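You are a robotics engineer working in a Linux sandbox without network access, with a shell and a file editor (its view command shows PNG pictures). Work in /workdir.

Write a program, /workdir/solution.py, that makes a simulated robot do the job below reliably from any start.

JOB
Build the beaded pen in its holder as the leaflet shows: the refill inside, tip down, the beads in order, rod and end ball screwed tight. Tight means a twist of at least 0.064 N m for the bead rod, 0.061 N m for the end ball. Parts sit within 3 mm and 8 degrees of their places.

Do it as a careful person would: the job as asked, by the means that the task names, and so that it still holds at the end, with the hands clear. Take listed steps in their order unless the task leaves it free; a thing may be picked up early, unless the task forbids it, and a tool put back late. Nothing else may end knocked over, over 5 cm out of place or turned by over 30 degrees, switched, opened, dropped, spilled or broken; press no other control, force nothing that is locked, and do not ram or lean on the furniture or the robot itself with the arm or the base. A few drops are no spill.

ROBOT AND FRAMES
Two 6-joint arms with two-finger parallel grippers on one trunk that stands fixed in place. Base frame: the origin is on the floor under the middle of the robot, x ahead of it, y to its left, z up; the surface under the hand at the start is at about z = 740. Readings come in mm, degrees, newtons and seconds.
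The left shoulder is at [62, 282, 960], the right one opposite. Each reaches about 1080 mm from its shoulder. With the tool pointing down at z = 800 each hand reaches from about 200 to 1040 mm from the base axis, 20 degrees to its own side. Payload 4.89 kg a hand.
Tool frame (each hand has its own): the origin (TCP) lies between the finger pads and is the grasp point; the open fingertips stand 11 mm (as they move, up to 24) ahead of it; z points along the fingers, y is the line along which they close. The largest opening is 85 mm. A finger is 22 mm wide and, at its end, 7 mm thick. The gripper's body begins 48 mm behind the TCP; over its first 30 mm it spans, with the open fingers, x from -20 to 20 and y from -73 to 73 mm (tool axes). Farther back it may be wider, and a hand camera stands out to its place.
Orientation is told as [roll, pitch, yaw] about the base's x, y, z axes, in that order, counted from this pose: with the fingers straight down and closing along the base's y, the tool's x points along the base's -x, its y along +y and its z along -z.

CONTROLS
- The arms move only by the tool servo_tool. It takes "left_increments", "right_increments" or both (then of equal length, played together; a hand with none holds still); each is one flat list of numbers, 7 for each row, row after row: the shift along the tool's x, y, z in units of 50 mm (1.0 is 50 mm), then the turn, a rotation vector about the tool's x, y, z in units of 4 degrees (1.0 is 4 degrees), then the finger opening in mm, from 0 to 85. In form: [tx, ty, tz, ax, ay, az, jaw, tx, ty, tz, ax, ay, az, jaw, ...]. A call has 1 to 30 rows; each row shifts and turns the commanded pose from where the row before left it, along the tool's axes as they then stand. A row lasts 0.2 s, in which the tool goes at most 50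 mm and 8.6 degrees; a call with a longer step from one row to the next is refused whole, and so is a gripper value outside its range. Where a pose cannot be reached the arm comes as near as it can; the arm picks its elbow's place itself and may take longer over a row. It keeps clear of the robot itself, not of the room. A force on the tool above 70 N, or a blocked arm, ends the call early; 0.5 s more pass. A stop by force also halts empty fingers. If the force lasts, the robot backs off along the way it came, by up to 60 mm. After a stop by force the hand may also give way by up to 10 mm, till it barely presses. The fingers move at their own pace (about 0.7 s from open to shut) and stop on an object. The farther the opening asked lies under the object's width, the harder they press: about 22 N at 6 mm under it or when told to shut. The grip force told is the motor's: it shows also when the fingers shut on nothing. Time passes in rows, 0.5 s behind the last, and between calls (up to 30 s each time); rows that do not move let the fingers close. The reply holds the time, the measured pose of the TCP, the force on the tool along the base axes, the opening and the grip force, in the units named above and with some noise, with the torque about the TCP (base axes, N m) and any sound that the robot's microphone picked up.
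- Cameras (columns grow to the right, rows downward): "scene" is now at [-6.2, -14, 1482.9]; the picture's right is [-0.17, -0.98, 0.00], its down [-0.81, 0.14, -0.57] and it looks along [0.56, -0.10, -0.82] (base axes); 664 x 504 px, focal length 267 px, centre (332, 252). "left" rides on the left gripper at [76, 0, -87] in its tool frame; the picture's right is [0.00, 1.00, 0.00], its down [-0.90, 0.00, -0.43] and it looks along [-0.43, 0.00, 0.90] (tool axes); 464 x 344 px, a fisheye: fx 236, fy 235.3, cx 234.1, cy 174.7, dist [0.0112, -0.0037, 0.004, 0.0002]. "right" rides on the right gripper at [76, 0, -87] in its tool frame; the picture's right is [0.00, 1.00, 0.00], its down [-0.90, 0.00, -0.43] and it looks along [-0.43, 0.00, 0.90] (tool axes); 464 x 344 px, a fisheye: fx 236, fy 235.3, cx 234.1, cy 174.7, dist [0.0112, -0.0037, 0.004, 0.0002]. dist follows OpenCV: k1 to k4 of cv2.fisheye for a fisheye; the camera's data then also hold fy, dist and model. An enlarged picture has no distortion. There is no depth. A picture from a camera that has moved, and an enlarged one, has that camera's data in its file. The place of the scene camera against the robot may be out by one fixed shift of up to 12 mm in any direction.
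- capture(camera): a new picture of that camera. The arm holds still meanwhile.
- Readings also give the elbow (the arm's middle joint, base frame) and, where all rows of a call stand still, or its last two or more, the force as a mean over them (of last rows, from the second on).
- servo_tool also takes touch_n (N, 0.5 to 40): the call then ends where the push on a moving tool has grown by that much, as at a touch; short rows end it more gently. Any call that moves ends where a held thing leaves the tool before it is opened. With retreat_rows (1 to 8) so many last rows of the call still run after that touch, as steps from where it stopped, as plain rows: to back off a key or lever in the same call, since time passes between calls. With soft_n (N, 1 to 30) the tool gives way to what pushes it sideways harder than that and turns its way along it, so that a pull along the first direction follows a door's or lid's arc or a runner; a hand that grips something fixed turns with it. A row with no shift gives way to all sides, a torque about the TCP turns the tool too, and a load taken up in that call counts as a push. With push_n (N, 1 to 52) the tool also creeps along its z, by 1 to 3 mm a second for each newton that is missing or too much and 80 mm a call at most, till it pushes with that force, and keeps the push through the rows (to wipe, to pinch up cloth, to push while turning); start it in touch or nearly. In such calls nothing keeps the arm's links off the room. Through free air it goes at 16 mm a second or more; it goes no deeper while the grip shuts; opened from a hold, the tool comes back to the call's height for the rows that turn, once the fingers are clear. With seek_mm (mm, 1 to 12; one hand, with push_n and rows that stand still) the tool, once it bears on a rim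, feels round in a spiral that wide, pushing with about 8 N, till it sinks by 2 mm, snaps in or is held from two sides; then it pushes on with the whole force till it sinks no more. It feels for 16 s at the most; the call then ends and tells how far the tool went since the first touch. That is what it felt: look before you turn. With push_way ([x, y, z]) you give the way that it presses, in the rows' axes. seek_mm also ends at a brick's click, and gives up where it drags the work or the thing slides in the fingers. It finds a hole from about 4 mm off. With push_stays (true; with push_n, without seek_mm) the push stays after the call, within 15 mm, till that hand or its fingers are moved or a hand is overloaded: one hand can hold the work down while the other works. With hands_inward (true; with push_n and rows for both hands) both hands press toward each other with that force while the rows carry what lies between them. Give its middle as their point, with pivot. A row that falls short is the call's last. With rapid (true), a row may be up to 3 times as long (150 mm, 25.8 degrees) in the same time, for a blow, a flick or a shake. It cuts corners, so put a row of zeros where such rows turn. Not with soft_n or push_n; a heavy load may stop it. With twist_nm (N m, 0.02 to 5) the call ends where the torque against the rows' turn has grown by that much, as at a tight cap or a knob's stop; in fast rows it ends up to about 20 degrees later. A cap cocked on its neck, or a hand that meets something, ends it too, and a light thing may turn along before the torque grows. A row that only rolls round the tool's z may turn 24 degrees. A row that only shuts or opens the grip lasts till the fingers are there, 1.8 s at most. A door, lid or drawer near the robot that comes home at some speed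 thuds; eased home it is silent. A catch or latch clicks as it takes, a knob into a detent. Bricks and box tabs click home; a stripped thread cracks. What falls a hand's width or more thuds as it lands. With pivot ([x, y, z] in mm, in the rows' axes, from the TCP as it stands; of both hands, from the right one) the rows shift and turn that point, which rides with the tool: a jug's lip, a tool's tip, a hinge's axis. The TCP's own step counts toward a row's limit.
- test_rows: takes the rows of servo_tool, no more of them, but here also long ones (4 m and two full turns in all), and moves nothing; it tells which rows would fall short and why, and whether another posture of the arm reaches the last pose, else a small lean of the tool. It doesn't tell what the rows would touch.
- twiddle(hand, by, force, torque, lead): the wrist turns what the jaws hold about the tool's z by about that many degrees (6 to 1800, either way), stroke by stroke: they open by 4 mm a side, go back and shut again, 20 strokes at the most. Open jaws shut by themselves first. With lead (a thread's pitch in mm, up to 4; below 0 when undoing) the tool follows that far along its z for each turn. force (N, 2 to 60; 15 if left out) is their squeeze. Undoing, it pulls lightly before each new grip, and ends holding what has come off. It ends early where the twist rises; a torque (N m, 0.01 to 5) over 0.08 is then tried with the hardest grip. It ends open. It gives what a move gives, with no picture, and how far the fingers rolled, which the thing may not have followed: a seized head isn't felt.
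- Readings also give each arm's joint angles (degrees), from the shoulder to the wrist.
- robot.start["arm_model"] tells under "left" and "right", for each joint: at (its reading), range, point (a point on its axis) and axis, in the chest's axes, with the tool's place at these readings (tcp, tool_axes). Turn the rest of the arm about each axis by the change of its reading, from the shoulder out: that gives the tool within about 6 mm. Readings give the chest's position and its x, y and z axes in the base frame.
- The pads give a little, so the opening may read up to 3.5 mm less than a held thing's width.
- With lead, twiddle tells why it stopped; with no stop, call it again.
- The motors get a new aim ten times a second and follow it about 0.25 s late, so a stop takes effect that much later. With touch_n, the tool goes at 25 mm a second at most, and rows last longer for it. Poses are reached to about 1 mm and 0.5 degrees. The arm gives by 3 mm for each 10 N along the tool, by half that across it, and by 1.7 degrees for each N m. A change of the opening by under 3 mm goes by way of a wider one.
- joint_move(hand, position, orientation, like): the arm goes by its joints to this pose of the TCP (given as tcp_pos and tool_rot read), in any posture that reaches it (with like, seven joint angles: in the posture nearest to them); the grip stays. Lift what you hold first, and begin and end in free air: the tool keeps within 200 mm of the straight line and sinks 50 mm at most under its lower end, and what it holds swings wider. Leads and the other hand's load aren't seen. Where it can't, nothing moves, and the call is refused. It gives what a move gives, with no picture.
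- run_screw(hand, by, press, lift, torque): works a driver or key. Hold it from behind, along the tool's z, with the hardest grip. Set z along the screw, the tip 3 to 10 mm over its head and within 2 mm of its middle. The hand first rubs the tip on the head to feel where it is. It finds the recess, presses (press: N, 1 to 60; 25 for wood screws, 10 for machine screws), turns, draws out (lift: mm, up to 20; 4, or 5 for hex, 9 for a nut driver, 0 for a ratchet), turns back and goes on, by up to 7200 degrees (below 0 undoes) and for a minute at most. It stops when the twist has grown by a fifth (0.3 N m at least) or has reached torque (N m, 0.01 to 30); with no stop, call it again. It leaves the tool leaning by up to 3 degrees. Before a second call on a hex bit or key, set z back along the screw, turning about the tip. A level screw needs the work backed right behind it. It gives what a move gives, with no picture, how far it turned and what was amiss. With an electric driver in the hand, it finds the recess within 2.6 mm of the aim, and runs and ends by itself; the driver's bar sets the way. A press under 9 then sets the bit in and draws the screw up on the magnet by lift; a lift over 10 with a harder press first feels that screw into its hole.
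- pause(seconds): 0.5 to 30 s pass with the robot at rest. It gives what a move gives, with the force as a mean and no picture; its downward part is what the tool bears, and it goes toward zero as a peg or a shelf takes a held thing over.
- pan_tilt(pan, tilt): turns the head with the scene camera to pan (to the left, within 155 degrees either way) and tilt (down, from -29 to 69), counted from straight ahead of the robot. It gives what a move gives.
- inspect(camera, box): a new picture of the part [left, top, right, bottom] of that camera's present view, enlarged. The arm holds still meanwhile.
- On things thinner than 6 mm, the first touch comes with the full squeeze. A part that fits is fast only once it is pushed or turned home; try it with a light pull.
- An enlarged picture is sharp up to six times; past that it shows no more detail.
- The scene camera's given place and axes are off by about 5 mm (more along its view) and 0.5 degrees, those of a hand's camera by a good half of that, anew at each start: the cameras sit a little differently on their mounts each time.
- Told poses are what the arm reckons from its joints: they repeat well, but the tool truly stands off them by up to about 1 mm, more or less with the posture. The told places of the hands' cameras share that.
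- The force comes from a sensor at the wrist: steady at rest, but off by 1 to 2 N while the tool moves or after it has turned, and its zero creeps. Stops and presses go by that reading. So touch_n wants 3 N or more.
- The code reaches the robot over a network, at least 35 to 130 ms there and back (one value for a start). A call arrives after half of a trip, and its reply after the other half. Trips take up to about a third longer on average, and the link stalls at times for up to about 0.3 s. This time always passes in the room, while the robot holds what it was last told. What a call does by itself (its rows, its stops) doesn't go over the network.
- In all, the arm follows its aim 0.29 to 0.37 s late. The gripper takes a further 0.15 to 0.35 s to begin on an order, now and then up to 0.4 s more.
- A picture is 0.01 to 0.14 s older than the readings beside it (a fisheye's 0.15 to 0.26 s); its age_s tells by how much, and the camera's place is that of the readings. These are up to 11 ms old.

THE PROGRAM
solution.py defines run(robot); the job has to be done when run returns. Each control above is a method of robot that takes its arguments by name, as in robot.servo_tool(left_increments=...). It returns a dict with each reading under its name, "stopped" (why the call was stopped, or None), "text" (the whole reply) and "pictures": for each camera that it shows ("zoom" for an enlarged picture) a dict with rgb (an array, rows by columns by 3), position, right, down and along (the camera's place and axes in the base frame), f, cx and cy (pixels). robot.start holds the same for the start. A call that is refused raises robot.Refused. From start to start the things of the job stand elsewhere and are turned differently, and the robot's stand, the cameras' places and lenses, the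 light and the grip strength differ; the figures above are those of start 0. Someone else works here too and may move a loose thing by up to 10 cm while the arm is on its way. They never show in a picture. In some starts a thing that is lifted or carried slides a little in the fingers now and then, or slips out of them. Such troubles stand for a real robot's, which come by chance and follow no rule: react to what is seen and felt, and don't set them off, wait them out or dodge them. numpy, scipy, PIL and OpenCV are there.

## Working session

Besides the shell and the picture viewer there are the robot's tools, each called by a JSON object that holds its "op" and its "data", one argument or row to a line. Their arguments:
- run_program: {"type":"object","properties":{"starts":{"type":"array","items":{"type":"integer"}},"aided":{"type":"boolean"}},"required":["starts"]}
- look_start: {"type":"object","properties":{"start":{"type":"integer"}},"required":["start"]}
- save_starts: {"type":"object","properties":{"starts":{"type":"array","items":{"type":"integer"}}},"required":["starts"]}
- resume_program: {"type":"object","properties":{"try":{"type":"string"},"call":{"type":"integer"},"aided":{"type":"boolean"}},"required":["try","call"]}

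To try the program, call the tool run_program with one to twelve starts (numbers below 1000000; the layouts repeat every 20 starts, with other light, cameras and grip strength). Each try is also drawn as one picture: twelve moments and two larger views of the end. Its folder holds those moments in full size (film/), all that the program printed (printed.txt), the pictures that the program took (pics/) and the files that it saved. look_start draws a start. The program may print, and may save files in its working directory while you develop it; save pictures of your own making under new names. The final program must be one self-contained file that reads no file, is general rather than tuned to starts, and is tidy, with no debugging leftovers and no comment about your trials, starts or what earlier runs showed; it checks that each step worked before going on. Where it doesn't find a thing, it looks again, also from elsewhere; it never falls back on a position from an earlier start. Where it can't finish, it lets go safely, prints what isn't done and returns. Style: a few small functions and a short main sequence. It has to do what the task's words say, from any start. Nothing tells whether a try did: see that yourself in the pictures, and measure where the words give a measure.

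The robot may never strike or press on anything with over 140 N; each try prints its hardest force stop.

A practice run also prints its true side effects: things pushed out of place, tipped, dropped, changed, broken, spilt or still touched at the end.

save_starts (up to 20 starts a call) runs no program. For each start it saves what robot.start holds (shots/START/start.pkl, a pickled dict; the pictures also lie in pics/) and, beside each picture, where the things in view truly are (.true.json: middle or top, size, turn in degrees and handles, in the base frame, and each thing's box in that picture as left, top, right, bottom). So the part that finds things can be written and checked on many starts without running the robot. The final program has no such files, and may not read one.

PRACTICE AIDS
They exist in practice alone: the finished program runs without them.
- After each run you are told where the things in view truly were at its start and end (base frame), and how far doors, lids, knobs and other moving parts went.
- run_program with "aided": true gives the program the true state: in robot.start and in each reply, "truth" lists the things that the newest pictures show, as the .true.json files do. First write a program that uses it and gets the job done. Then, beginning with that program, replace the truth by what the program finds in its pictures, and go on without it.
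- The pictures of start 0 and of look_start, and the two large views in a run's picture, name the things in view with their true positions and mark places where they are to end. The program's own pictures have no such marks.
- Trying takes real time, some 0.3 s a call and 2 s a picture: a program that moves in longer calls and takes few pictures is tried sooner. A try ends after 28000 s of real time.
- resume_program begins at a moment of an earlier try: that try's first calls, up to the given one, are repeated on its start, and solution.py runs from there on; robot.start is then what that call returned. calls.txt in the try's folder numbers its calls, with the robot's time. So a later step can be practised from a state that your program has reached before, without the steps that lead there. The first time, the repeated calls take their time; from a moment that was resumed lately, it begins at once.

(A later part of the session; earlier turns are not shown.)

```bash
cd /workdir; cat dev/src/g_steps.py; cat dev/debug.py; cat dev/drop.py
```

```text
# ---------------------------------------------------------------- finding and picking a part

def postures(bench, part, ray, standing):
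    """How a part seen as that patch may rest: its marked point and the poses to try."""
    height = part.kept + part.mark if standing else np.interp(part.mark, *np.array(part.shape.body).T)
    spot = at_height(ray, bench.table + height)
    turns = [np.eye(4)] if standing else [pose(turn=UP * a) @ pose(turn=(0, 90, 0)) for a in range(0, 360, 20)]
    if standing and part.shape is BARREL:
        turns = spun(np.eye(4))
    elif not standing and part.length < 20:
        turns = [np.eye(4)] + turns[:9] * (not part.shape.balls)
    return spot, [pin(turn, UP * part.mark, spot) for turn in turns]


def examine(bench, part, ray, standing):
    """Look closely at a patch; returns the part's pose."""
    spot, guesses = postures(bench, part, ray, standing)
    long = part.length > 20
    middle = apply(guesses[0], UP * part.length * 0.6) if long and standing else spot
    looks = bench.views(middle, (50 if standing else 95) if long else 30, near=110 if long else 70)
    views, shape, floor = list(islice(looks, 2)), replace(part.shape, middle=part.mark), -np.inf
    if long and standing:
        reach, floor = (8, 8, 2, 4, 4, 12 * (part.shape is BARREL)), bench.table + 37 * (part.shape is not ROD)
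    elif standing and not part.shape.balls:
        reach = (8, 8, 10, 4, 4, 0)
    elif part.shape.balls:
        shape, reach = replace(part.shape, rings=[]), (8, 8, 10, 0, 0, 0)
    else:
        reach = (8, 8, 5, 8, 8, 14)
    frame, match = best_fit(views, shape, guesses, reach, floor=floor)
    if match < 0.52 or not bench.shows(views, apply(frame, UP * part.mark), part):
        raise Trouble("that is not the part")
    if not part.shape.balls or (part.shape is BALL and standing):
        return frame
    while (hole := bore(views, frame, part.shape))[1] < 0.55 and len(views) < 5:
        views.append(next(looks))
    return locate(views, part.shape, hole[0], (0.4, 0.4, 0.4, 5, 5, 5))[0]


def find(bench, part, afresh):
    """The part's pose. Where the last survey does not lead to it, the table is surveyed again."""
    if afresh:
        survey(bench)
    for ray, standing in product(sightings(bench, part)[:2 + afresh], (True, False)[:1 + afresh]):
        with suppress(Trouble):
            frame = examine(bench, part, ray, standing)
            note_part(bench, part, frame)
            return frame
    raise Trouble("it is not to be seen")


def upright(part, held):
    """The part's pose in the hand; one with two like ends is taken the way up that suits."""
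    if part.length < 20 and not part.screwed and held[2, 2] > 0.4 * held[0, 2]:
        return pin(held @ pose(turn=(180, 0, 0)), UP * part.hold, apply(held, UP * part.hold))
    return held


def grips(bench, part, frame):
    """Ways to grip the part that let the hand stand it upright, each with a cost."""
    hexagonal = part.shape is BARREL and frame[2, 2] > 0.9
    first = heading(frame[:3, 1] if hexagonal else frame[:3, 2])
    for yaw, pitch in product(first + np.arange(0, 360, 60 if hexagonal else 10), (0, -12, -24, -33, 12, 24, 36, 48, 60)):
        tool = aim(yaw, pitch)
        x, y, z = upright(part, inv(tool) @ frame)[:3, 2]
        lean = np.degrees(np.arctan2(x, -z))
        if abs(y) < 0.2 and -56 < lean < 95:
            cost = (abs((yaw - bench.facing + 180) % 360 - 180) / 200 + abs(pitch) / 40 + abs(y) * 6
                    + abs(lean) / (10 if part.screwed else 25) + 2 * (lean < -25))
            for aside, depth in product((0, -3.5, 3.5, -7, 7), (17, 18.5, 20, 21.5, 22.5)):
                yield (cost + aside ** 2 / 25 + (depth - 17) ** 2 / 12,
                       pin(tool, (aside, 0, depth), apply(frame, UP * part.hold)))


def pick(bench, part, frame):
    """Grip the part and lift it; returns its pose in the hand."""
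    hand, spot, jaw = bench.hand, apply(frame, UP * part.hold), part.width + 8
    blocks = [b for b in bench.blocks(part.name) if b not in bench.things.get("pegs", ()) or norm(b[:2] - spot[:2]) > 12]
    grip = bench.go(roomiest(grips(bench, part, frame), blocks, gripper(jaw), 8), jaw, above=35)
    now, match = locate([hand.look(spot, 25)], part.shape, frame, (1.5, 1.5, 0, 0, 0, 0), floor=spot[2] - 25)
    if match < 0.3:
        raise Trouble("it is no longer where it was")
    grip = pose(now[:3, 3] - frame[:3, 3]) @ grip
    hand.reach(grip, touch_n=5)
    bench.picked = grip
    hand.reach(jaw=0, rest=3)
    if not part.width - 4 < hand.width < part.width + 3:
        raise Trouble("the fingers missed it")
    held = upright(part, inv(hand.tool) @ now)
    del bench.things[part.name]
    bench.map.erase(apply(frame, UP * part.mark))
    hand.reach(raised(hand.goal, 45 if part.length > 20 else 25), stride=15, rest=0)
    return pose((0, -apply(held, UP * part.hold)[1], 0)) @ held


# ---------------------------------------------------------------- putting it on the pen

def mouth(bench):
    """The shape that takes the next part, the height of its foot and the height of its top."""
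    base = bench.built[0 if len(bench.built) < 3 else 2] if bench.built else None
    return (base.shape, base.seat, base.seat + base.length) if base else (POST, 0, POST.middle)


def lean_pen(bench, point):
    """The pen has play in its socket: lean its axis so that it passes through the point."""
    pivot = apply(bench.holder, UP * 30)
    bench.pen = pin(swing(UP, point - pivot) @ bench.holder, UP * 30, pivot)


def measure_mouth(bench, views):
    """Refine the pen's lean from the outline of what takes the next part."""
    shape, foot, top = mouth(bench)
    shape = replace(upon(shape, foot, [(p.shape, p.seat) for p in bench.built]), middle=top - foot)
    frame, match = locate(views, shape, bench.pen @ pose(UP * foot), (1.6, 1.6, 0.3, 0, 0, 0), floor=bench.table + top - 30)
    if match > 0.5:
        lean_pen(bench, apply(frame, UP * shape.middle))


def measure_held(bench, part, held):
    """The part's pose in the hand as it is now, for it may have slid, and the picture of it."""
    hand = bench.hand
    view = hand.look(apply(hand.tool @ held, UP * (part.length / 2 - 6)), 48 if part.length > 20 else 24)
    shape, roll = replace(part.shape, middle=part.hold), 12 if part.shape is ROUND else 2
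    frame, match = locate([view], shape, hand.tool @ held, (3, 0.8, 3, roll, 10, roll), axes=hand.tool)
    if match < 0.6:
        wider = best_fit([view], shape, spun(hand.tool @ held), (8, 0.8, 8, roll, 30, roll), axes=hand.tool)
        frame, match = max((frame, match + 0.05), wider, key=lambda fit: fit[1])
    if match < 0.35:
        raise Trouble("it does not show in the fingers")
    return inv(hand.tool) @ frame, view


def over_pen(bench, part, held, height, yaw):
    """The tool's pose that holds the part on the pen's axis with its foot at that height."""
    tool = bench.pen @ pose(UP * height) @ inv(held)
    spin = yaw - yaw_of(tool)
    if part.shape is BARREL:
        spin = round(spin / 60) * 60
    return bench.pen @ pose(UP * height, UP * spin) @ inv(held)


def overlap(bench, held):
    """How far the held part reaches past the top of what takes it."""
    return mouth(bench)[2] - (inv(bench.pen) @ bench.hand.tool @ held)[2, 3]


def rock(bench):
    """Press lightly while circling and rocking, so that the barrel's corners find the socket's."""
    hand, socket = bench.hand, bench.holder @ pose(UP * POST.middle)
    sways = [pose(0.7 * np.array([np.cos(n), np.sin(n), 0]), UP * 6 * np.sin(n * np.pi / 7)) for n in range(28)]
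    hand.move(*[socket @ sway @ inv(socket) @ hand.goal for sway in sways], hand.goal,
              push_n=5, push_way=[float(v) for v in -hand.goal[2, :3]])


def insert(bench, part, held):
    """Carry the part to the pen, line it up and lower it until it is well engaged."""
    hand, top = bench.hand, mouth(bench)[2]
    lowest = max(part.seat + 4, top - 58) if part.length < 20 and not part.screwed else max(part.seat - 2, top - 57)
    options = [(abs(turn - 50 * part.screwed) / 100, over_pen(bench, part, held, lowest, bench.facing + turn))
               for turn in range(-180, 180, 20)]
    load = [apply(held, UP * z) + (0, 0, part.radius) for z in np.linspace(0, part.length, 8)]
    yaw = yaw_of(bench.go(roomiest(options, bench.blocks("pen", "post"), gripper(part.width), 40), 0,
                          above=bench.tall + 17 - lowest, load=load))
    for nudge in ((0, 0), (0, 0), (1.2, 0), (-1.2, 0), (0, 1), (0, -1), (2.4, 0), (-2.4, 0)):
        held, view = measure_held(bench, part, held)
        if bench.built:
            measure_mouth(bench, [view])
        shift = pose(apply(aim(yaw), (*nudge, 0)))
        hand.reach(shift @ over_pen(bench, part, held, bench.tall + 4, yaw))
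        hand.move(shift @ over_pen(bench, part, held, lowest, yaw), touch_n=4)
        if part.shape is BARREL and 10 < overlap(bench, held) < part.enter:
            rock(bench)
        if overlap(bench, held) > part.enter:
            return held
        hand.reach(over_pen(bench, part, held, bench.tall + 17, yaw), stride=15, rest=2)
    raise Trouble("it does not go on")


def catch_thread(bench):
    """Give the held part a first turn on its thread, so that it stays when it is let go."""
    hand = bench.hand
    if angle(hand.tool[:3, 2], -UP) < 15:
        turns = [bench.pen @ pose(-UP * a / 300, -UP * a) @ inv(bench.pen) for a in range(7, 155, 7)]
        hand.move(*[turn @ hand.goal for turn in turns])


def put_back(bench, part):
    """Return what the fingers still hold to where it came from."""
    hand = bench.hand
    if hand.jaw == 0 and hand.width > 1.5:
        with suppress(Trouble):
            bench.go([bench.picked], 0, above=45, load=[(0, 0, 20 + part.hold)])
            hand.move(bench.picked, touch_n=4)


def let_go(bench, part):
    """Open the fingers and lift them clear."""
    hand = bench.hand
    hand.move(jaw=max(hand.jaw, part.width + 8), rest=3)
    hand.move(raised(hand.goal, 30), stride=15, rest=0)


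def on_pen(bench, part):
    """Look at the pen; returns how far above its seat the part is, or None if it is not on it."""
    shape = upon(part.shape, part.seat, [(p.shape, p.seat) for p in bench.built])
    bench.built.append(part)
    try:
        views = list(islice(bench.views(apply(bench.pen, UP * (bench.tall + max(part.seat, bench.tall - 75)) / 2), 45), 2))
        frame, match = locate(views, shape, bench.pen @ pose(UP * (part.seat + 1)), (5, 5, 5, 2, 2, 0), floor=bench.table + 56)
        if match < 0.5 or not bench.shows(views, apply(frame, UP * part.mark), part):
            return None
        lean_pen(bench, apply(frame, UP * (part.length if part.length > 20 else part.hold)))
        if not part.screwed:
            measure_mouth(bench, views)
        return frame[2, 3] - bench.table - part.seat
    finally:
        bench.built.pop()


def tighten(bench, part):
    """Grip the part on its axis and turn it; returns whether the twist rose."""
    hand = bench.hand
    level = part.seat + (20 if part.shape is ROD else 3) + FINGERTIP
    grip = bench.pen @ pose(UP * level) @ inv(pose(turn=turn_of(bench.holder))) @ aim(bench.facing + 60)
    bench.go([grip], 22, above=part.seat + part.length + 45 - level)
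    hand.reach(grip, touch_n=5)
    for _ in range(4):
        if stopped := hand.read(bench.robot.twiddle(hand="right", by=1800, force=20, torque=0.1,
                                                    lead=1.0 if part.shape is ROD else 0.5)):
            return "twist" in stopped
    return False


def add(bench, part):
    """Put one part on the pen, and try again for as long as it is not seen in its place."""
    rise = None
    for attempt in range(ATTEMPTS):
        tight, bench.picked = not part.screwed, None
        try:
            if rise is not None and part.screwed:
                tight = tighten(bench, part)
            elif rise is None:
                insert(bench, part, pick(bench, part, find(bench, part, afresh=attempt > 0)))
                if part.screwed:
                    catch_thread(bench)
        except Trouble:
            put_back(bench, part)
        if bench.picked is not None or rise is not None:
            let_go(bench, part)
            with suppress(Trouble):
                rise = on_pen(bench, part)
        if tight and rise is not None and abs(rise) < 2.2:
            return bench.built.append(part)
    raise Trouble(f"the {part.name} could not be put in its place")


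def run(robot):
    bench = Bench(robot)
    try:
        set_up(bench)
        for part in STEPS:
            add(bench, part)
    except (Trouble, robot.Refused) as trouble:
        print("Not done:", ", ".join(part.name for part in STEPS[len(bench.built):]), "-", trouble)
    bench.hand.move(raised(bench.hand.goal, max(1050 - bench.hand.goal[2, 3], 0)))

# ==== DEV ONLY
import time as _time, pickle as _pickle, os as _os, sys as _sys
from PIL import Image as _I, ImageDraw as _D
np.set_printoptions(precision=2, suppress=True, linewidth=200)
_S = dict(n=0, part='', calls=0, bench=None, trouble=0)
_print, _logf = print, open('log.txt', 'w')
def print(*a, **k):
    _print(*a, **k, file=_logf, flush=True)
    if str(a[0]).startswith(('END', 'Not done')): _print(*a)
def _ov(view, shape, frame, floor, text, guess):
    im = _I.fromarray((255 * (view.rgb / 255) ** .75).astype(np.uint8)); D = _D.Draw(im)
    for fr, c in ((guess, (0, 90, 255)), (frame, (0, 255, 0))):
        for u, v in view.pixels(outline(view, shape, fr, floor)[0]): D.rectangle([u, v, u + (c[1] > 200), v + (c[1] > 200)], fill=c)
    D.text((3, 3), text, fill=(255, 0, 255)); return im
_locate = locate
def locate(views, shape, guess, reach, axes=np.eye(4), floor=-np.inf):
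    f, m = _locate(views, shape, guess, reach, axes, floor)
    fr = _sys._getframe(1); who = fr.f_code.co_name
    while who.startswith(('<', 'best_fit')): fr = fr.f_back; who = fr.f_code.co_name
    _S['n'] += 1; mid = UP * shape.middle
    d = (apply(f, mid) - apply(guess, mid)) @ axes[:3, :3]; t = turn_of(f @ inv(guess)) @ axes[:3, :3]
    if m > .45 or who != 'examine': print(f"    fit{_S['n']} {who} m={m:.2f} at", apply(f, mid), 'tilt %.1f' % angle(f[:3, 2], UP), 'd', d, t.round(1))
    if who != 'calibrate' and (m > .45 or who != 'examine'):
        for i, v in enumerate(views): _ov(v, shape, f, floor, f"{_S['n']} {_S['part']} {who} {m:.2f}", guess).save(f"fit{_S['n']:03d}{'ab'[i%2]}_{who}.jpg", quality=88)
    return f, m
_bore = bore
def bore(*a, **k):
    r = _bore(*a, **k); print('    bore', r[0][:3, 2], round(r[1], 2)); return r
_read = Hand.read
def _r(self, reply):
    s = _read(self, reply)
    ex = [l for l in reply['text'].split('\n') if l.startswith(('heard', 'fingers', 'strokes'))]
    if s or ex: print('    !', _S['calls'], 'TOUCH' if s and 'changed by as much' in s else s, ex, self.tool[:3, 3], 'F', reply[self.side + '_force'], 'w', self.width)
    return s
Hand.read = _r
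_reach = Hand.reach
def _rc(self, *g, **k):
    try: return _reach(self, *g, **k)
    except Trouble as t:
        print('    REACH', t, 'goal', g[-1][:3, 3] if g else None, 'yaw %.0f' % yaw_of(g[-1]) if g else None, 'tool', self.tool[:3, 3], 'yaw %.0f' % yaw_of(self.tool), _S['last'].get('right_joint angles')); raise
Hand.reach = _rc
_shows = Bench.shows
def _sh(self, views, point, part):
    r = _shows(self, views, point, part); o = []
    for view in views:
        spread = RNG.uniform(-1, 1, (1, 200, 2)) @ view.camera[:3, :2].T * min(part.radius * 0.65, 5)
        o.append((np.median(tints(view.sample(view.rgb, point + spread)[0]), 0) - self.map.wood)[:2])
    print('    tint', part.name, r, *o); return r
Bench.shows = _sh
_Sinit = Survey.__init__
_COL = np.array([(230,200,150),(190,160,110),(90,110,140),(0,0,0),(255,255,255),(200,200,200),(100,40,10),(255,120,0),(180,160,0),(255,255,0),(0,255,0),(0,200,200),(0,0,255),(255,0,150),(150,0,255)], np.uint8)
def _si(self, views, around):
    _Sinit(self, views, around); _S['n'] += 1
    _I.fromarray(_COL[self.labels].transpose(1, 0, 2)[::-1, ::-1]).save(f"fit{_S['n']:03d}_survey.png"); print('    survey', _S['n'], 'wood', self.wood)
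Survey.__init__ = _si
def _trace(name, after=None):
    f = globals()[name]
    def g(bench, *a, **k):
        _S['bench'] = bench
        if a and isinstance(a[0], Part): _S['part'] = a[0].name
        print(f"[{_S['calls']}] {name} {_S['part']}")
        if name in ('add', 'insert', 'screw', 'check', 'pick'):
            st = {k: v for k, v in vars(bench).items() if k not in ('robot', 'hand', 'map', 'built')}
            if hasattr(bench.map, 'labels'): bench.map.labels = bench.map.labels.astype(np.uint8)
            if name == 'add': _pickle.dump((st, len(bench.built), bench.hand.fix, bench.hand.mount, None, vars(bench.map)), __import__('gzip').open(f"state{_S['calls']:03d}.pkl.gz", 'wb'))
        try: r = f(bench, *a, **k)
        except Trouble as t: print(f"  TROUBLE in {name} {_S['part']} [{_S['calls']}]: {t}"); _S['trouble'] += 1; raise
        if after: after(bench, r)
        return r
    globals()[name] = g
def _held(b, h):
    p = [s for s in STEPS if s.name == _S['part']][0]
    print('    tool', b.hand.tool[:3, 3], 'yaw %.0f' % yaw_of(b.hand.tool), 'tilt %.0f' % angle(-b.hand.tool[:3, 2], UP), 'w', b.hand.width, 'held', apply(h, UP * p.hold), h[:3, 2], 'foot', apply(inv(b.pen) @ b.hand.tool @ h, (0, 0, 0)))
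_trace('calibrate', lambda b, r: print('    holder', b.holder[:3, 3], heading(b.holder[:3, 0]).round(1), 'fix', b.hand.fix[:3, 3], turn_of(b.hand.fix), 'facing', b.facing))
_trace('survey'); _trace('find'); _trace('add'); _trace('pick', _held); _trace('insert', _held); _trace('tighten', lambda b, r: print('    tight', r)); _trace('put_back'); _trace('catch_thread'); _trace('rock', lambda b, r: print('    rocked', b.hand.tool[:3, 3], _S['last']['right_force'], b.hand.width))
_trace('on_pen', lambda b, r: print('    RISE', _S['part'], r and round(r, 2), 'lean %.1f' % angle(b.pen[:3, 2], UP), ''))
class _Robot:
    def __init__(s, r): s._r = r; s.start = r.start; s.Refused = r.Refused
    def __getattr__(s, n):
        f = getattr(s._r, n)
        def g(**k):
            _S['calls'] += 1; r = f(**k)
            if n == 'test_rows':
                if 'short' in r['text']: print('    cannot', r['text'][29:130])
                return r
            _S['last'] = r; _S['t'] = r.get('time_s', _S.get('t')); return r
        return g
_run = run
def run(robot):
    t0 = _time.time(); _run(_Robot(robot)); print('END built', len(_S['bench'].built), 'troubles', _S['trouble'], 'calls', _S['calls'], 'time', _S['t'], 'real %.0f' % (_time.time() - t0), 'cpu %.0f' % _time.process_time())

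# ==== DEV: deliberate drops
_rs = dict(rng=None, todo=None)
_go = Bench.go
def _dropgo(self, goals, jaw, above=0.0, load=()):
    name = _S['part']
    if _sys._getframe(1).f_code.co_name == 'insert' and name in _rs['todo']:
        _rs['todo'].remove(name); hand = self.hand
        goal = next(g for g in goals if hand.can(*self.route(raised(g, above), np.vstack([gripper(hand.width), *load])), g))
        up, over = self.route(raised(goal, above), np.vstack([gripper(hand.width), *load]))
        hand.reach(up, rest=0)
        poses = hand.way([over, raised(goal, above)])[1:27]; poses += poses[-1:] * 4
        k = int(_rs['rng'].uniform(0, len(poses) - 3)); rows = hand.rows(poses)
        for i in range(k, len(poses)): rows['right_increments'][7 * i + 6] = hand.width + 6
        print(f'  DROP {name} at row {k} of {len(poses) - 4}', poses[min(k + 1, len(poses) - 1)][:3, 3])
        hand.read(self.robot.servo_tool(**rows)); hand.move(jaw=0, rest=4)
        raise Trouble('dropped on purpose')
    return _go(self, goals, jaw, above, load)
Bench.go = _dropgo
_add = add
def add(bench, part):
    try: return _add(bench, part)
    except Trouble as t:
        print('Not done (skipped):', part.name)
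        if part.length > 20 or part.screwed: raise
        i = STEPS.index(part)
        for p in STEPS[i + 1:-1]: p.seat -= part.length
        part.seat -= part.length + 1
        bench.built.append(replace(part, shape=Shape([(0, 1), (1, 1)])))
_run2 = run
def run(robot):
    rng = _rs['rng'] = np.random.default_rng(int(abs(np.sum(robot.start['pictures']['scene']['rgb'].astype(int)))) + SALT)
    long = MODE == 'long' or (MODE == 'mix' and rng.random() < 0.35)
    _rs['todo'] = [p.name for p in (STEPS[:3] if long else STEPS[3:])]
    if long: del STEPS[3:]
    _run2(robot)
```

```bash
cd /workdir; cat dev/vt.py dev/t9.py dev/sv.py dev/t22.py dev/ed.py dev/log.sh dev/only1.py; ls runs | tail -32; ls runs/022_start35 | head -80
```

```text
import sys,glob,json,time
sys.path.insert(0,'/workdir')
exec(''.join(open(f).read() for f in sorted(glob.glob('/workdir/dev/src/*.py'))))
from dev.ana import load
from PIL import Image,ImageDraw
def overlay(view,shape,frame,floor=-np.inf,text='',guess=None,size=464):
    im=Image.fromarray((255*(view.rgb/255)**.75).astype(np.uint8));D=ImageDraw.Draw(im)
    for fr,c in ((guess,(0,90,255)),(frame,(0,255,0))):
        if fr is None: continue
        for u,v in view.pixels(outline(view,shape,fr,floor)[0]): D.rectangle([u,v,u+(c[1]>200),v+(c[1]>200)],fill=c)
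    D.text((3,3),text,fill=(255,0,255)); return im.resize((size,size*im.size[1]//im.size[0]))
def sheet(ims,cols=4,out='/workdir/pics/m.png'):
    w,h=ims[0].size;W=Image.new('RGB',(w*min(cols,len(ims)),h*((len(ims)+cols-1)//cols)))
    for i,im in enumerate(ims): W.paste(im,((i%cols)*w,(i//cols)*h))
    W.save(out)
from dev.vt import *
from dev.truth import truth
import gzip,pickle
np.set_printoptions(precision=2,suppress=True)
def state(f):
    st,n,fix,mount,lens,mp=pickle.load(gzip.open(f)); b=Bench.__new__(Bench); vars(b).update(st); b.built=STEPS[:n]
    b.map=Survey.__new__(Survey); vars(b.map).update(mp); return b,fix
if __name__=='__main__':
  for s in (0,10,17):
    b,fix=state(sorted(glob.glob(f'runs/016_start{s}/state*'))[0])
    fs=sorted(glob.glob(f'runs/016_start{s}/pics/*zoom.json'))
    b.map=Survey([View(load(f),fix) for f in fs[12:15]],b.holder[:3,3]); note_things(b)
    for p in (STEPS[4],STEPS[8]):
        T=[np.array(t['centre']) for t in truth(s) if t['name'] in ('gold spacer','end ball')]
        N=[t['name'] for t in truth(s) if t['name'] in ('gold spacer','end ball')]
        o=[]
        for r in sightings(b,p):
            x=at_height(r,758); d=[norm(x-t) for t in T]; o.append((N[np.argmin(d)][:4] if min(d)<12 else '-',round(min(d),1)))
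        print(s,p.name,o)
    bright = b.map.mask(["gold", "brass", "yellow", "wood", "shade", "brown", "white", "grey"])
    print([round(float(bright[b.map.window(np.r_[g[:2],758],8)].mean()),2) for g in b.things['pegs']])
  for s,c,ax in ((10,(736.5,36.3,747.7),(.92,-.27,.3)),(17,(855.6,-36.45,746.5),(.58,-.43,.69))):
    b,fix=state(sorted(glob.glob(f'runs/016_start{s}/state*'))[-1]); p=STEPS[3]
    fr=pin(swing(UP,np.array(ax)),UP*7.35,c); t=time.time()
    for g in islice(roomiest(grips(b,p,fr),b.blocks(p.name),gripper(24),8),0,40,8):
        h=upright(p,inv(g)@fr); print(s,'yaw',round(yaw_of(g)),'pitch',round(np.degrees(np.arcsin(g[2,0]))),'held',apply(h,UP*7.35),'lean',round(np.degrees(np.arctan2(h[0,2],-h[2,2]))),round(time.time()-t,1))
from dev.t9 import *
import os,re
def surveys(d):
    """[(call number, [json files])] of the hand surveys of a run"""
    out=[];fs=sorted(glob.glob(d+'/pics/*zoom.json'))[4:]
    js=[json.load(open(f)) for f in fs]; i=0
    while i+2<len(fs):
        if js[i]['f']<480 and js[i]['position'][2]>1120 and all(norm(np.subtract(js[i+k]['position'],js[i]['position']))<2 for k in (1,2)):
            out.append((int(os.path.basename(fs[i])[:3]),fs[i:i+3])); i+=3
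        else: i+=1
    return out
def firsts():
    for d in sorted(glob.glob('runs/0[12]*_start*')):
        if int(d[5:8])>=16 and glob.glob(d+'/state*') and surveys(d) and int(d[5:8]) not in (17,18,21):
            yield d,int(d.split('start')[1])
from dev.sv import *
NAME={'barrel':'pen barrel','refill':'ink refill','first spacer':'gold spacer','second spacer':'gold spacer'}
for d,s in firsts():
    b,fix=state(sorted(glob.glob(d+'/state*'))[0]); views=[View(load(f),fix) for f in surveys(d)[0][1]]
    b.things={k:v for k,v in b.things.items() if k in('leaflet','beyond','table','post')}; b.slots={}; b.rack=None
    t=time.time(); b.map=Survey(views,b.holder[:3,3]); note_things(b); T=truth(s); o=[]
    bd=[x for x in T if x['name']=='bead board'][0]['centre']
    try: lf=round(b.map.leaflet(b.holder[:3,3])[1])
    except Trouble: lf=None
    for i,p in enumerate(STEPS):
        b.built=STEPS[:0]
        C=[np.array(x['centre']) for x in T if x['name']==NAME.get(p.name,p.name)]; r=sightings(b,p)
        k=[n for n,ray in enumerate(r) if min(norm((at_height(ray,b.table+p.kept+p.mark)-c)[:2]) for c in C)<9]
        o.append(k[0] if k else f'-{len(r)}')
        if k: b.map.erase(at_height(r[k[0]],b.table+p.kept+p.mark))
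    print(d[5:],'board',round(norm(np.array(b.things['board'][0][:2])-bd[:2])) if 'board' in b.things else None,'rack',b.rack is not None,'leaf',lf,*o,'t%.0f'%(time.time()-t),flush=True)
def sub(f,*pairs):
    p='/workdir/dev/src/'+f if '/' not in f else '/workdir/'+f;s=open(p).read()
    for a,b in zip(pairs[::2],pairs[1::2]):
        assert s.count(a)==1,(f,a,s.count(a));s=s.replace(a,b)
    open(p,'w').write(s)
def between(f,a,b,new):
    p='/workdir/dev/src/'+f;s=open(p).read();i=s.index(a);j=s.index(b,i+1) if b else len(s)
    open(p,'w').write(s[:i]+new+s[j:])
#!/bin/bash
# short digest of runs: dev/log.sh 016
for d in /workdir/runs/$1_start*; do echo "== $(basename $d)"; grep -E "TROUBLE|REACH|Not done|END|Trace|Error|False|put_back|survey [a-z]|cannot|RISE.*None|    ! " $d/log.txt | grep -v "TOUCH" | cut -c1-${2:-170}; done
del STEPS[1:]
019_start35
019_start37
020_start21
020_start23
020_start24
020_start26
020_start27
020_start28
020_start29
020_start31
020_start33
020_start35
021_start26
022_start21
022_start23
022_start24
022_start26
022_start27
022_start28
022_start29
022_start31
022_start33
022_start35
023_start12
023_start14
023_start5
024_start10
024_start16
024_start18
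024_start19
024_start2
024_start9
calls.txt
film
film.png
fit001_survey.png
fit035_survey.png
fit036a_examine.jpg
fit036b_examine.jpg
fit037a_examine.jpg
fit037b_examine.jpg
fit038a_examine.jpg
fit038b_examine.jpg
fit039a_pick.jpg
fit040a_measure_held.jpg
fit041a_on_pen.jpg
fit041b_on_pen.jpg
fit042a_measure_mouth.jpg
fit042b_measure_mouth.jpg
fit043a_examine.jpg
fit043b_examine.jpg
fit044a_pick.jpg
fit045a_on_pen.jpg
fit045b_on_pen.jpg
fit046_survey.png
fit048a_examine.jpg
fit048b_examine.jpg
fit049a_examine.jpg
fit049b_examine.jpg
fit065a_examine.jpg
fit065b_examine.jpg
fit066_survey.png
fit068a_examine.jpg
fit068b_examine.jpg
fit069a_examine.jpg
fit069b_examine.jpg
fit085a_examine.jpg
fit085b_examine.jpg
fit086_survey.png
fit088a_examine.jpg
fit088b_examine.jpg
fit089a_examine.jpg
fit089b_examine.jpg
fit095a_examine.jpg
fit095b_examine.jpg
fit105a_examine.jpg
fit105b_examine.jpg
fit106_survey.png
fit108a_examine.jpg
fit108b_examine.jpg
fit109a_examine.jpg
fit109b_examine.jpg
fit125a_examine.jpg
fit125b_examine.jpg
fit126_survey.png
fit147a_examine.jpg
fit147b_examine.jpg
fit148a_examine.jpg
fit148b_examine.jpg
fit165_survey.png
fit167a_examine.jpg
fit167b_examine.jpg
fit168a_examine.jpg
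fit168b_examine.jpg
fit173a_examine.jpg
fit173b_examine.jpg
fit174a_examine.jpg
fit174b_examine.jpg
fit184a_examine.jpg
fit184b_examine.jpg
fit185_survey.png
fit187a_examine.jpg
fit187b_examine.jpg
fit188a_examine.jpg
fit188b_examine.jpg
fit204a_examine.jpg
fit204b_examine.jpg
fit205_survey.png
fit207a_examine.jpg
fit207b_examine.jpg
fit208a_examine.jpg
fit208b_examine.jpg
```

```bash
cd /workdir; cat dev/truth.py; for d in runs/023_*; do echo == $d; grep -v cannot $d/log.txt | grep -E "DROP|TROUBLE|RISE|find|END|Not" | cut -c1-150 | head -24; done
```

```text
import json,numpy as np
EXTRA={2:[('yellow bead',[813,-66,747])],10:[('bead board',[647,-26,749]),('pen parts rack',[431,72,758])],13:[('beaded pen leaflet',[771,-252,873]),('pen parts rack',[466,-79,758])]}
YAW={(10,'bead board'):-45,(10,'pen parts rack'):-22,(13,'beaded pen leaflet'):-81,(13,'pen parts rack'):-61}
def truth(s):
    s%=20;T={}
    for c in ['scene','left','right']:
        for t in json.load(open(f'/workdir/shots/{s}/pics/000_{c}.true.json'))['things']: T[(t['name'],tuple(t['centre']))]=t
    L=list(T.values())+[dict(name=n,centre=c,yaw=YAW.get((s,n),0)) for n,c in EXTRA.get(s,[])]
    b=[t for t in L if t['name']=='bead board'][0];a=np.radians(b['yaw']);R=np.array([[np.cos(a),-np.sin(a)],[np.sin(a),np.cos(a)]])
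    for n,o,z in [('gold spacer',(-47,-49.5),757),('gold spacer',(47,0),757),('end ball',(0,-49.5),760)]:
        c=np.r_[b['centre'][:2]+R@o,z]
        if not any(t['name']==n and np.linalg.norm(c-t['centre'])<8 for t in L): L.append(dict(name=n,centre=list(c.round())))
    return L
== runs/023_start12
[35] find barrel
  DROP barrel at row 1 of 6 [562.92 -41.82 939.96]
  TROUBLE in insert barrel [51]: dropped on purpose
    RISE barrel None lean 0.0 
[60] find barrel
  TROUBLE in find barrel [78]: it is not to be seen
[78] find barrel
    RISE barrel 0.32 lean 0.5 
[122] find refill
  DROP refill at row 2 of 4 [600.63 -63.73 927.02]
  TROUBLE in insert refill [139]: dropped on purpose
    RISE refill None lean 0.5 
[147] find refill
  TROUBLE in find refill [165]: it is not to be seen
[165] find refill
  TROUBLE in find refill [184]: it is not to be seen
[184] find refill
  TROUBLE in find refill [203]: it is not to be seen
[203] find refill
  TROUBLE in find refill [222]: it is not to be seen
  TROUBLE in add refill [222]: the refill could not be put in its place
Not done (skipped): refill
Not done: refill, bead rod - the refill could not be put in its place
END built 1 troubles 8 calls 223 time 356.6 real 501 cpu 90
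== runs/023_start14
[35] find barrel
  DROP barrel at row 3 of 6 [564.9  -29.23 927.47]
  TROUBLE in insert barrel [51]: dropped on purpose
    RISE barrel None lean 0.0 
[60] find barrel
  TROUBLE in find barrel [106]: it is not to be seen
[106] find barrel
  TROUBLE in find barrel [139]: it is not to be seen
[139] find barrel
  TROUBLE in find barrel [171]: it is not to be seen
[171] find barrel
  TROUBLE in find barrel [204]: it is not to be seen
  TROUBLE in add barrel [204]: the barrel could not be put in its place
Not done (skipped): barrel
Not done: barrel, refill, bead rod - the barrel could not be put in its place
END built 0 troubles 6 calls 205 time 382.8 real 545 cpu 143
== runs/023_start5
[35] find barrel
  DROP barrel at row 2 of 7 [597.51 133.09 938.47]
  TROUBLE in insert barrel [51]: dropped on purpose
    RISE barrel None lean 0.0 
[60] find barrel
    RISE barrel None lean 0.0 
[108] find barrel
  TROUBLE in find barrel [141]: it is not to be seen
[141] find barrel
  TROUBLE in find barrel [159]: it is not to be seen
[159] find barrel
  TROUBLE in find barrel [177]: it is not to be seen
  TROUBLE in add barrel [177]: the barrel could not be put in its place
Not done (skipped): barrel
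Not done: barrel, refill, bead rod - the barrel could not be put in its place
END built 0 troubles 5 calls 178 time 296.6 real 409 cpu 92
```

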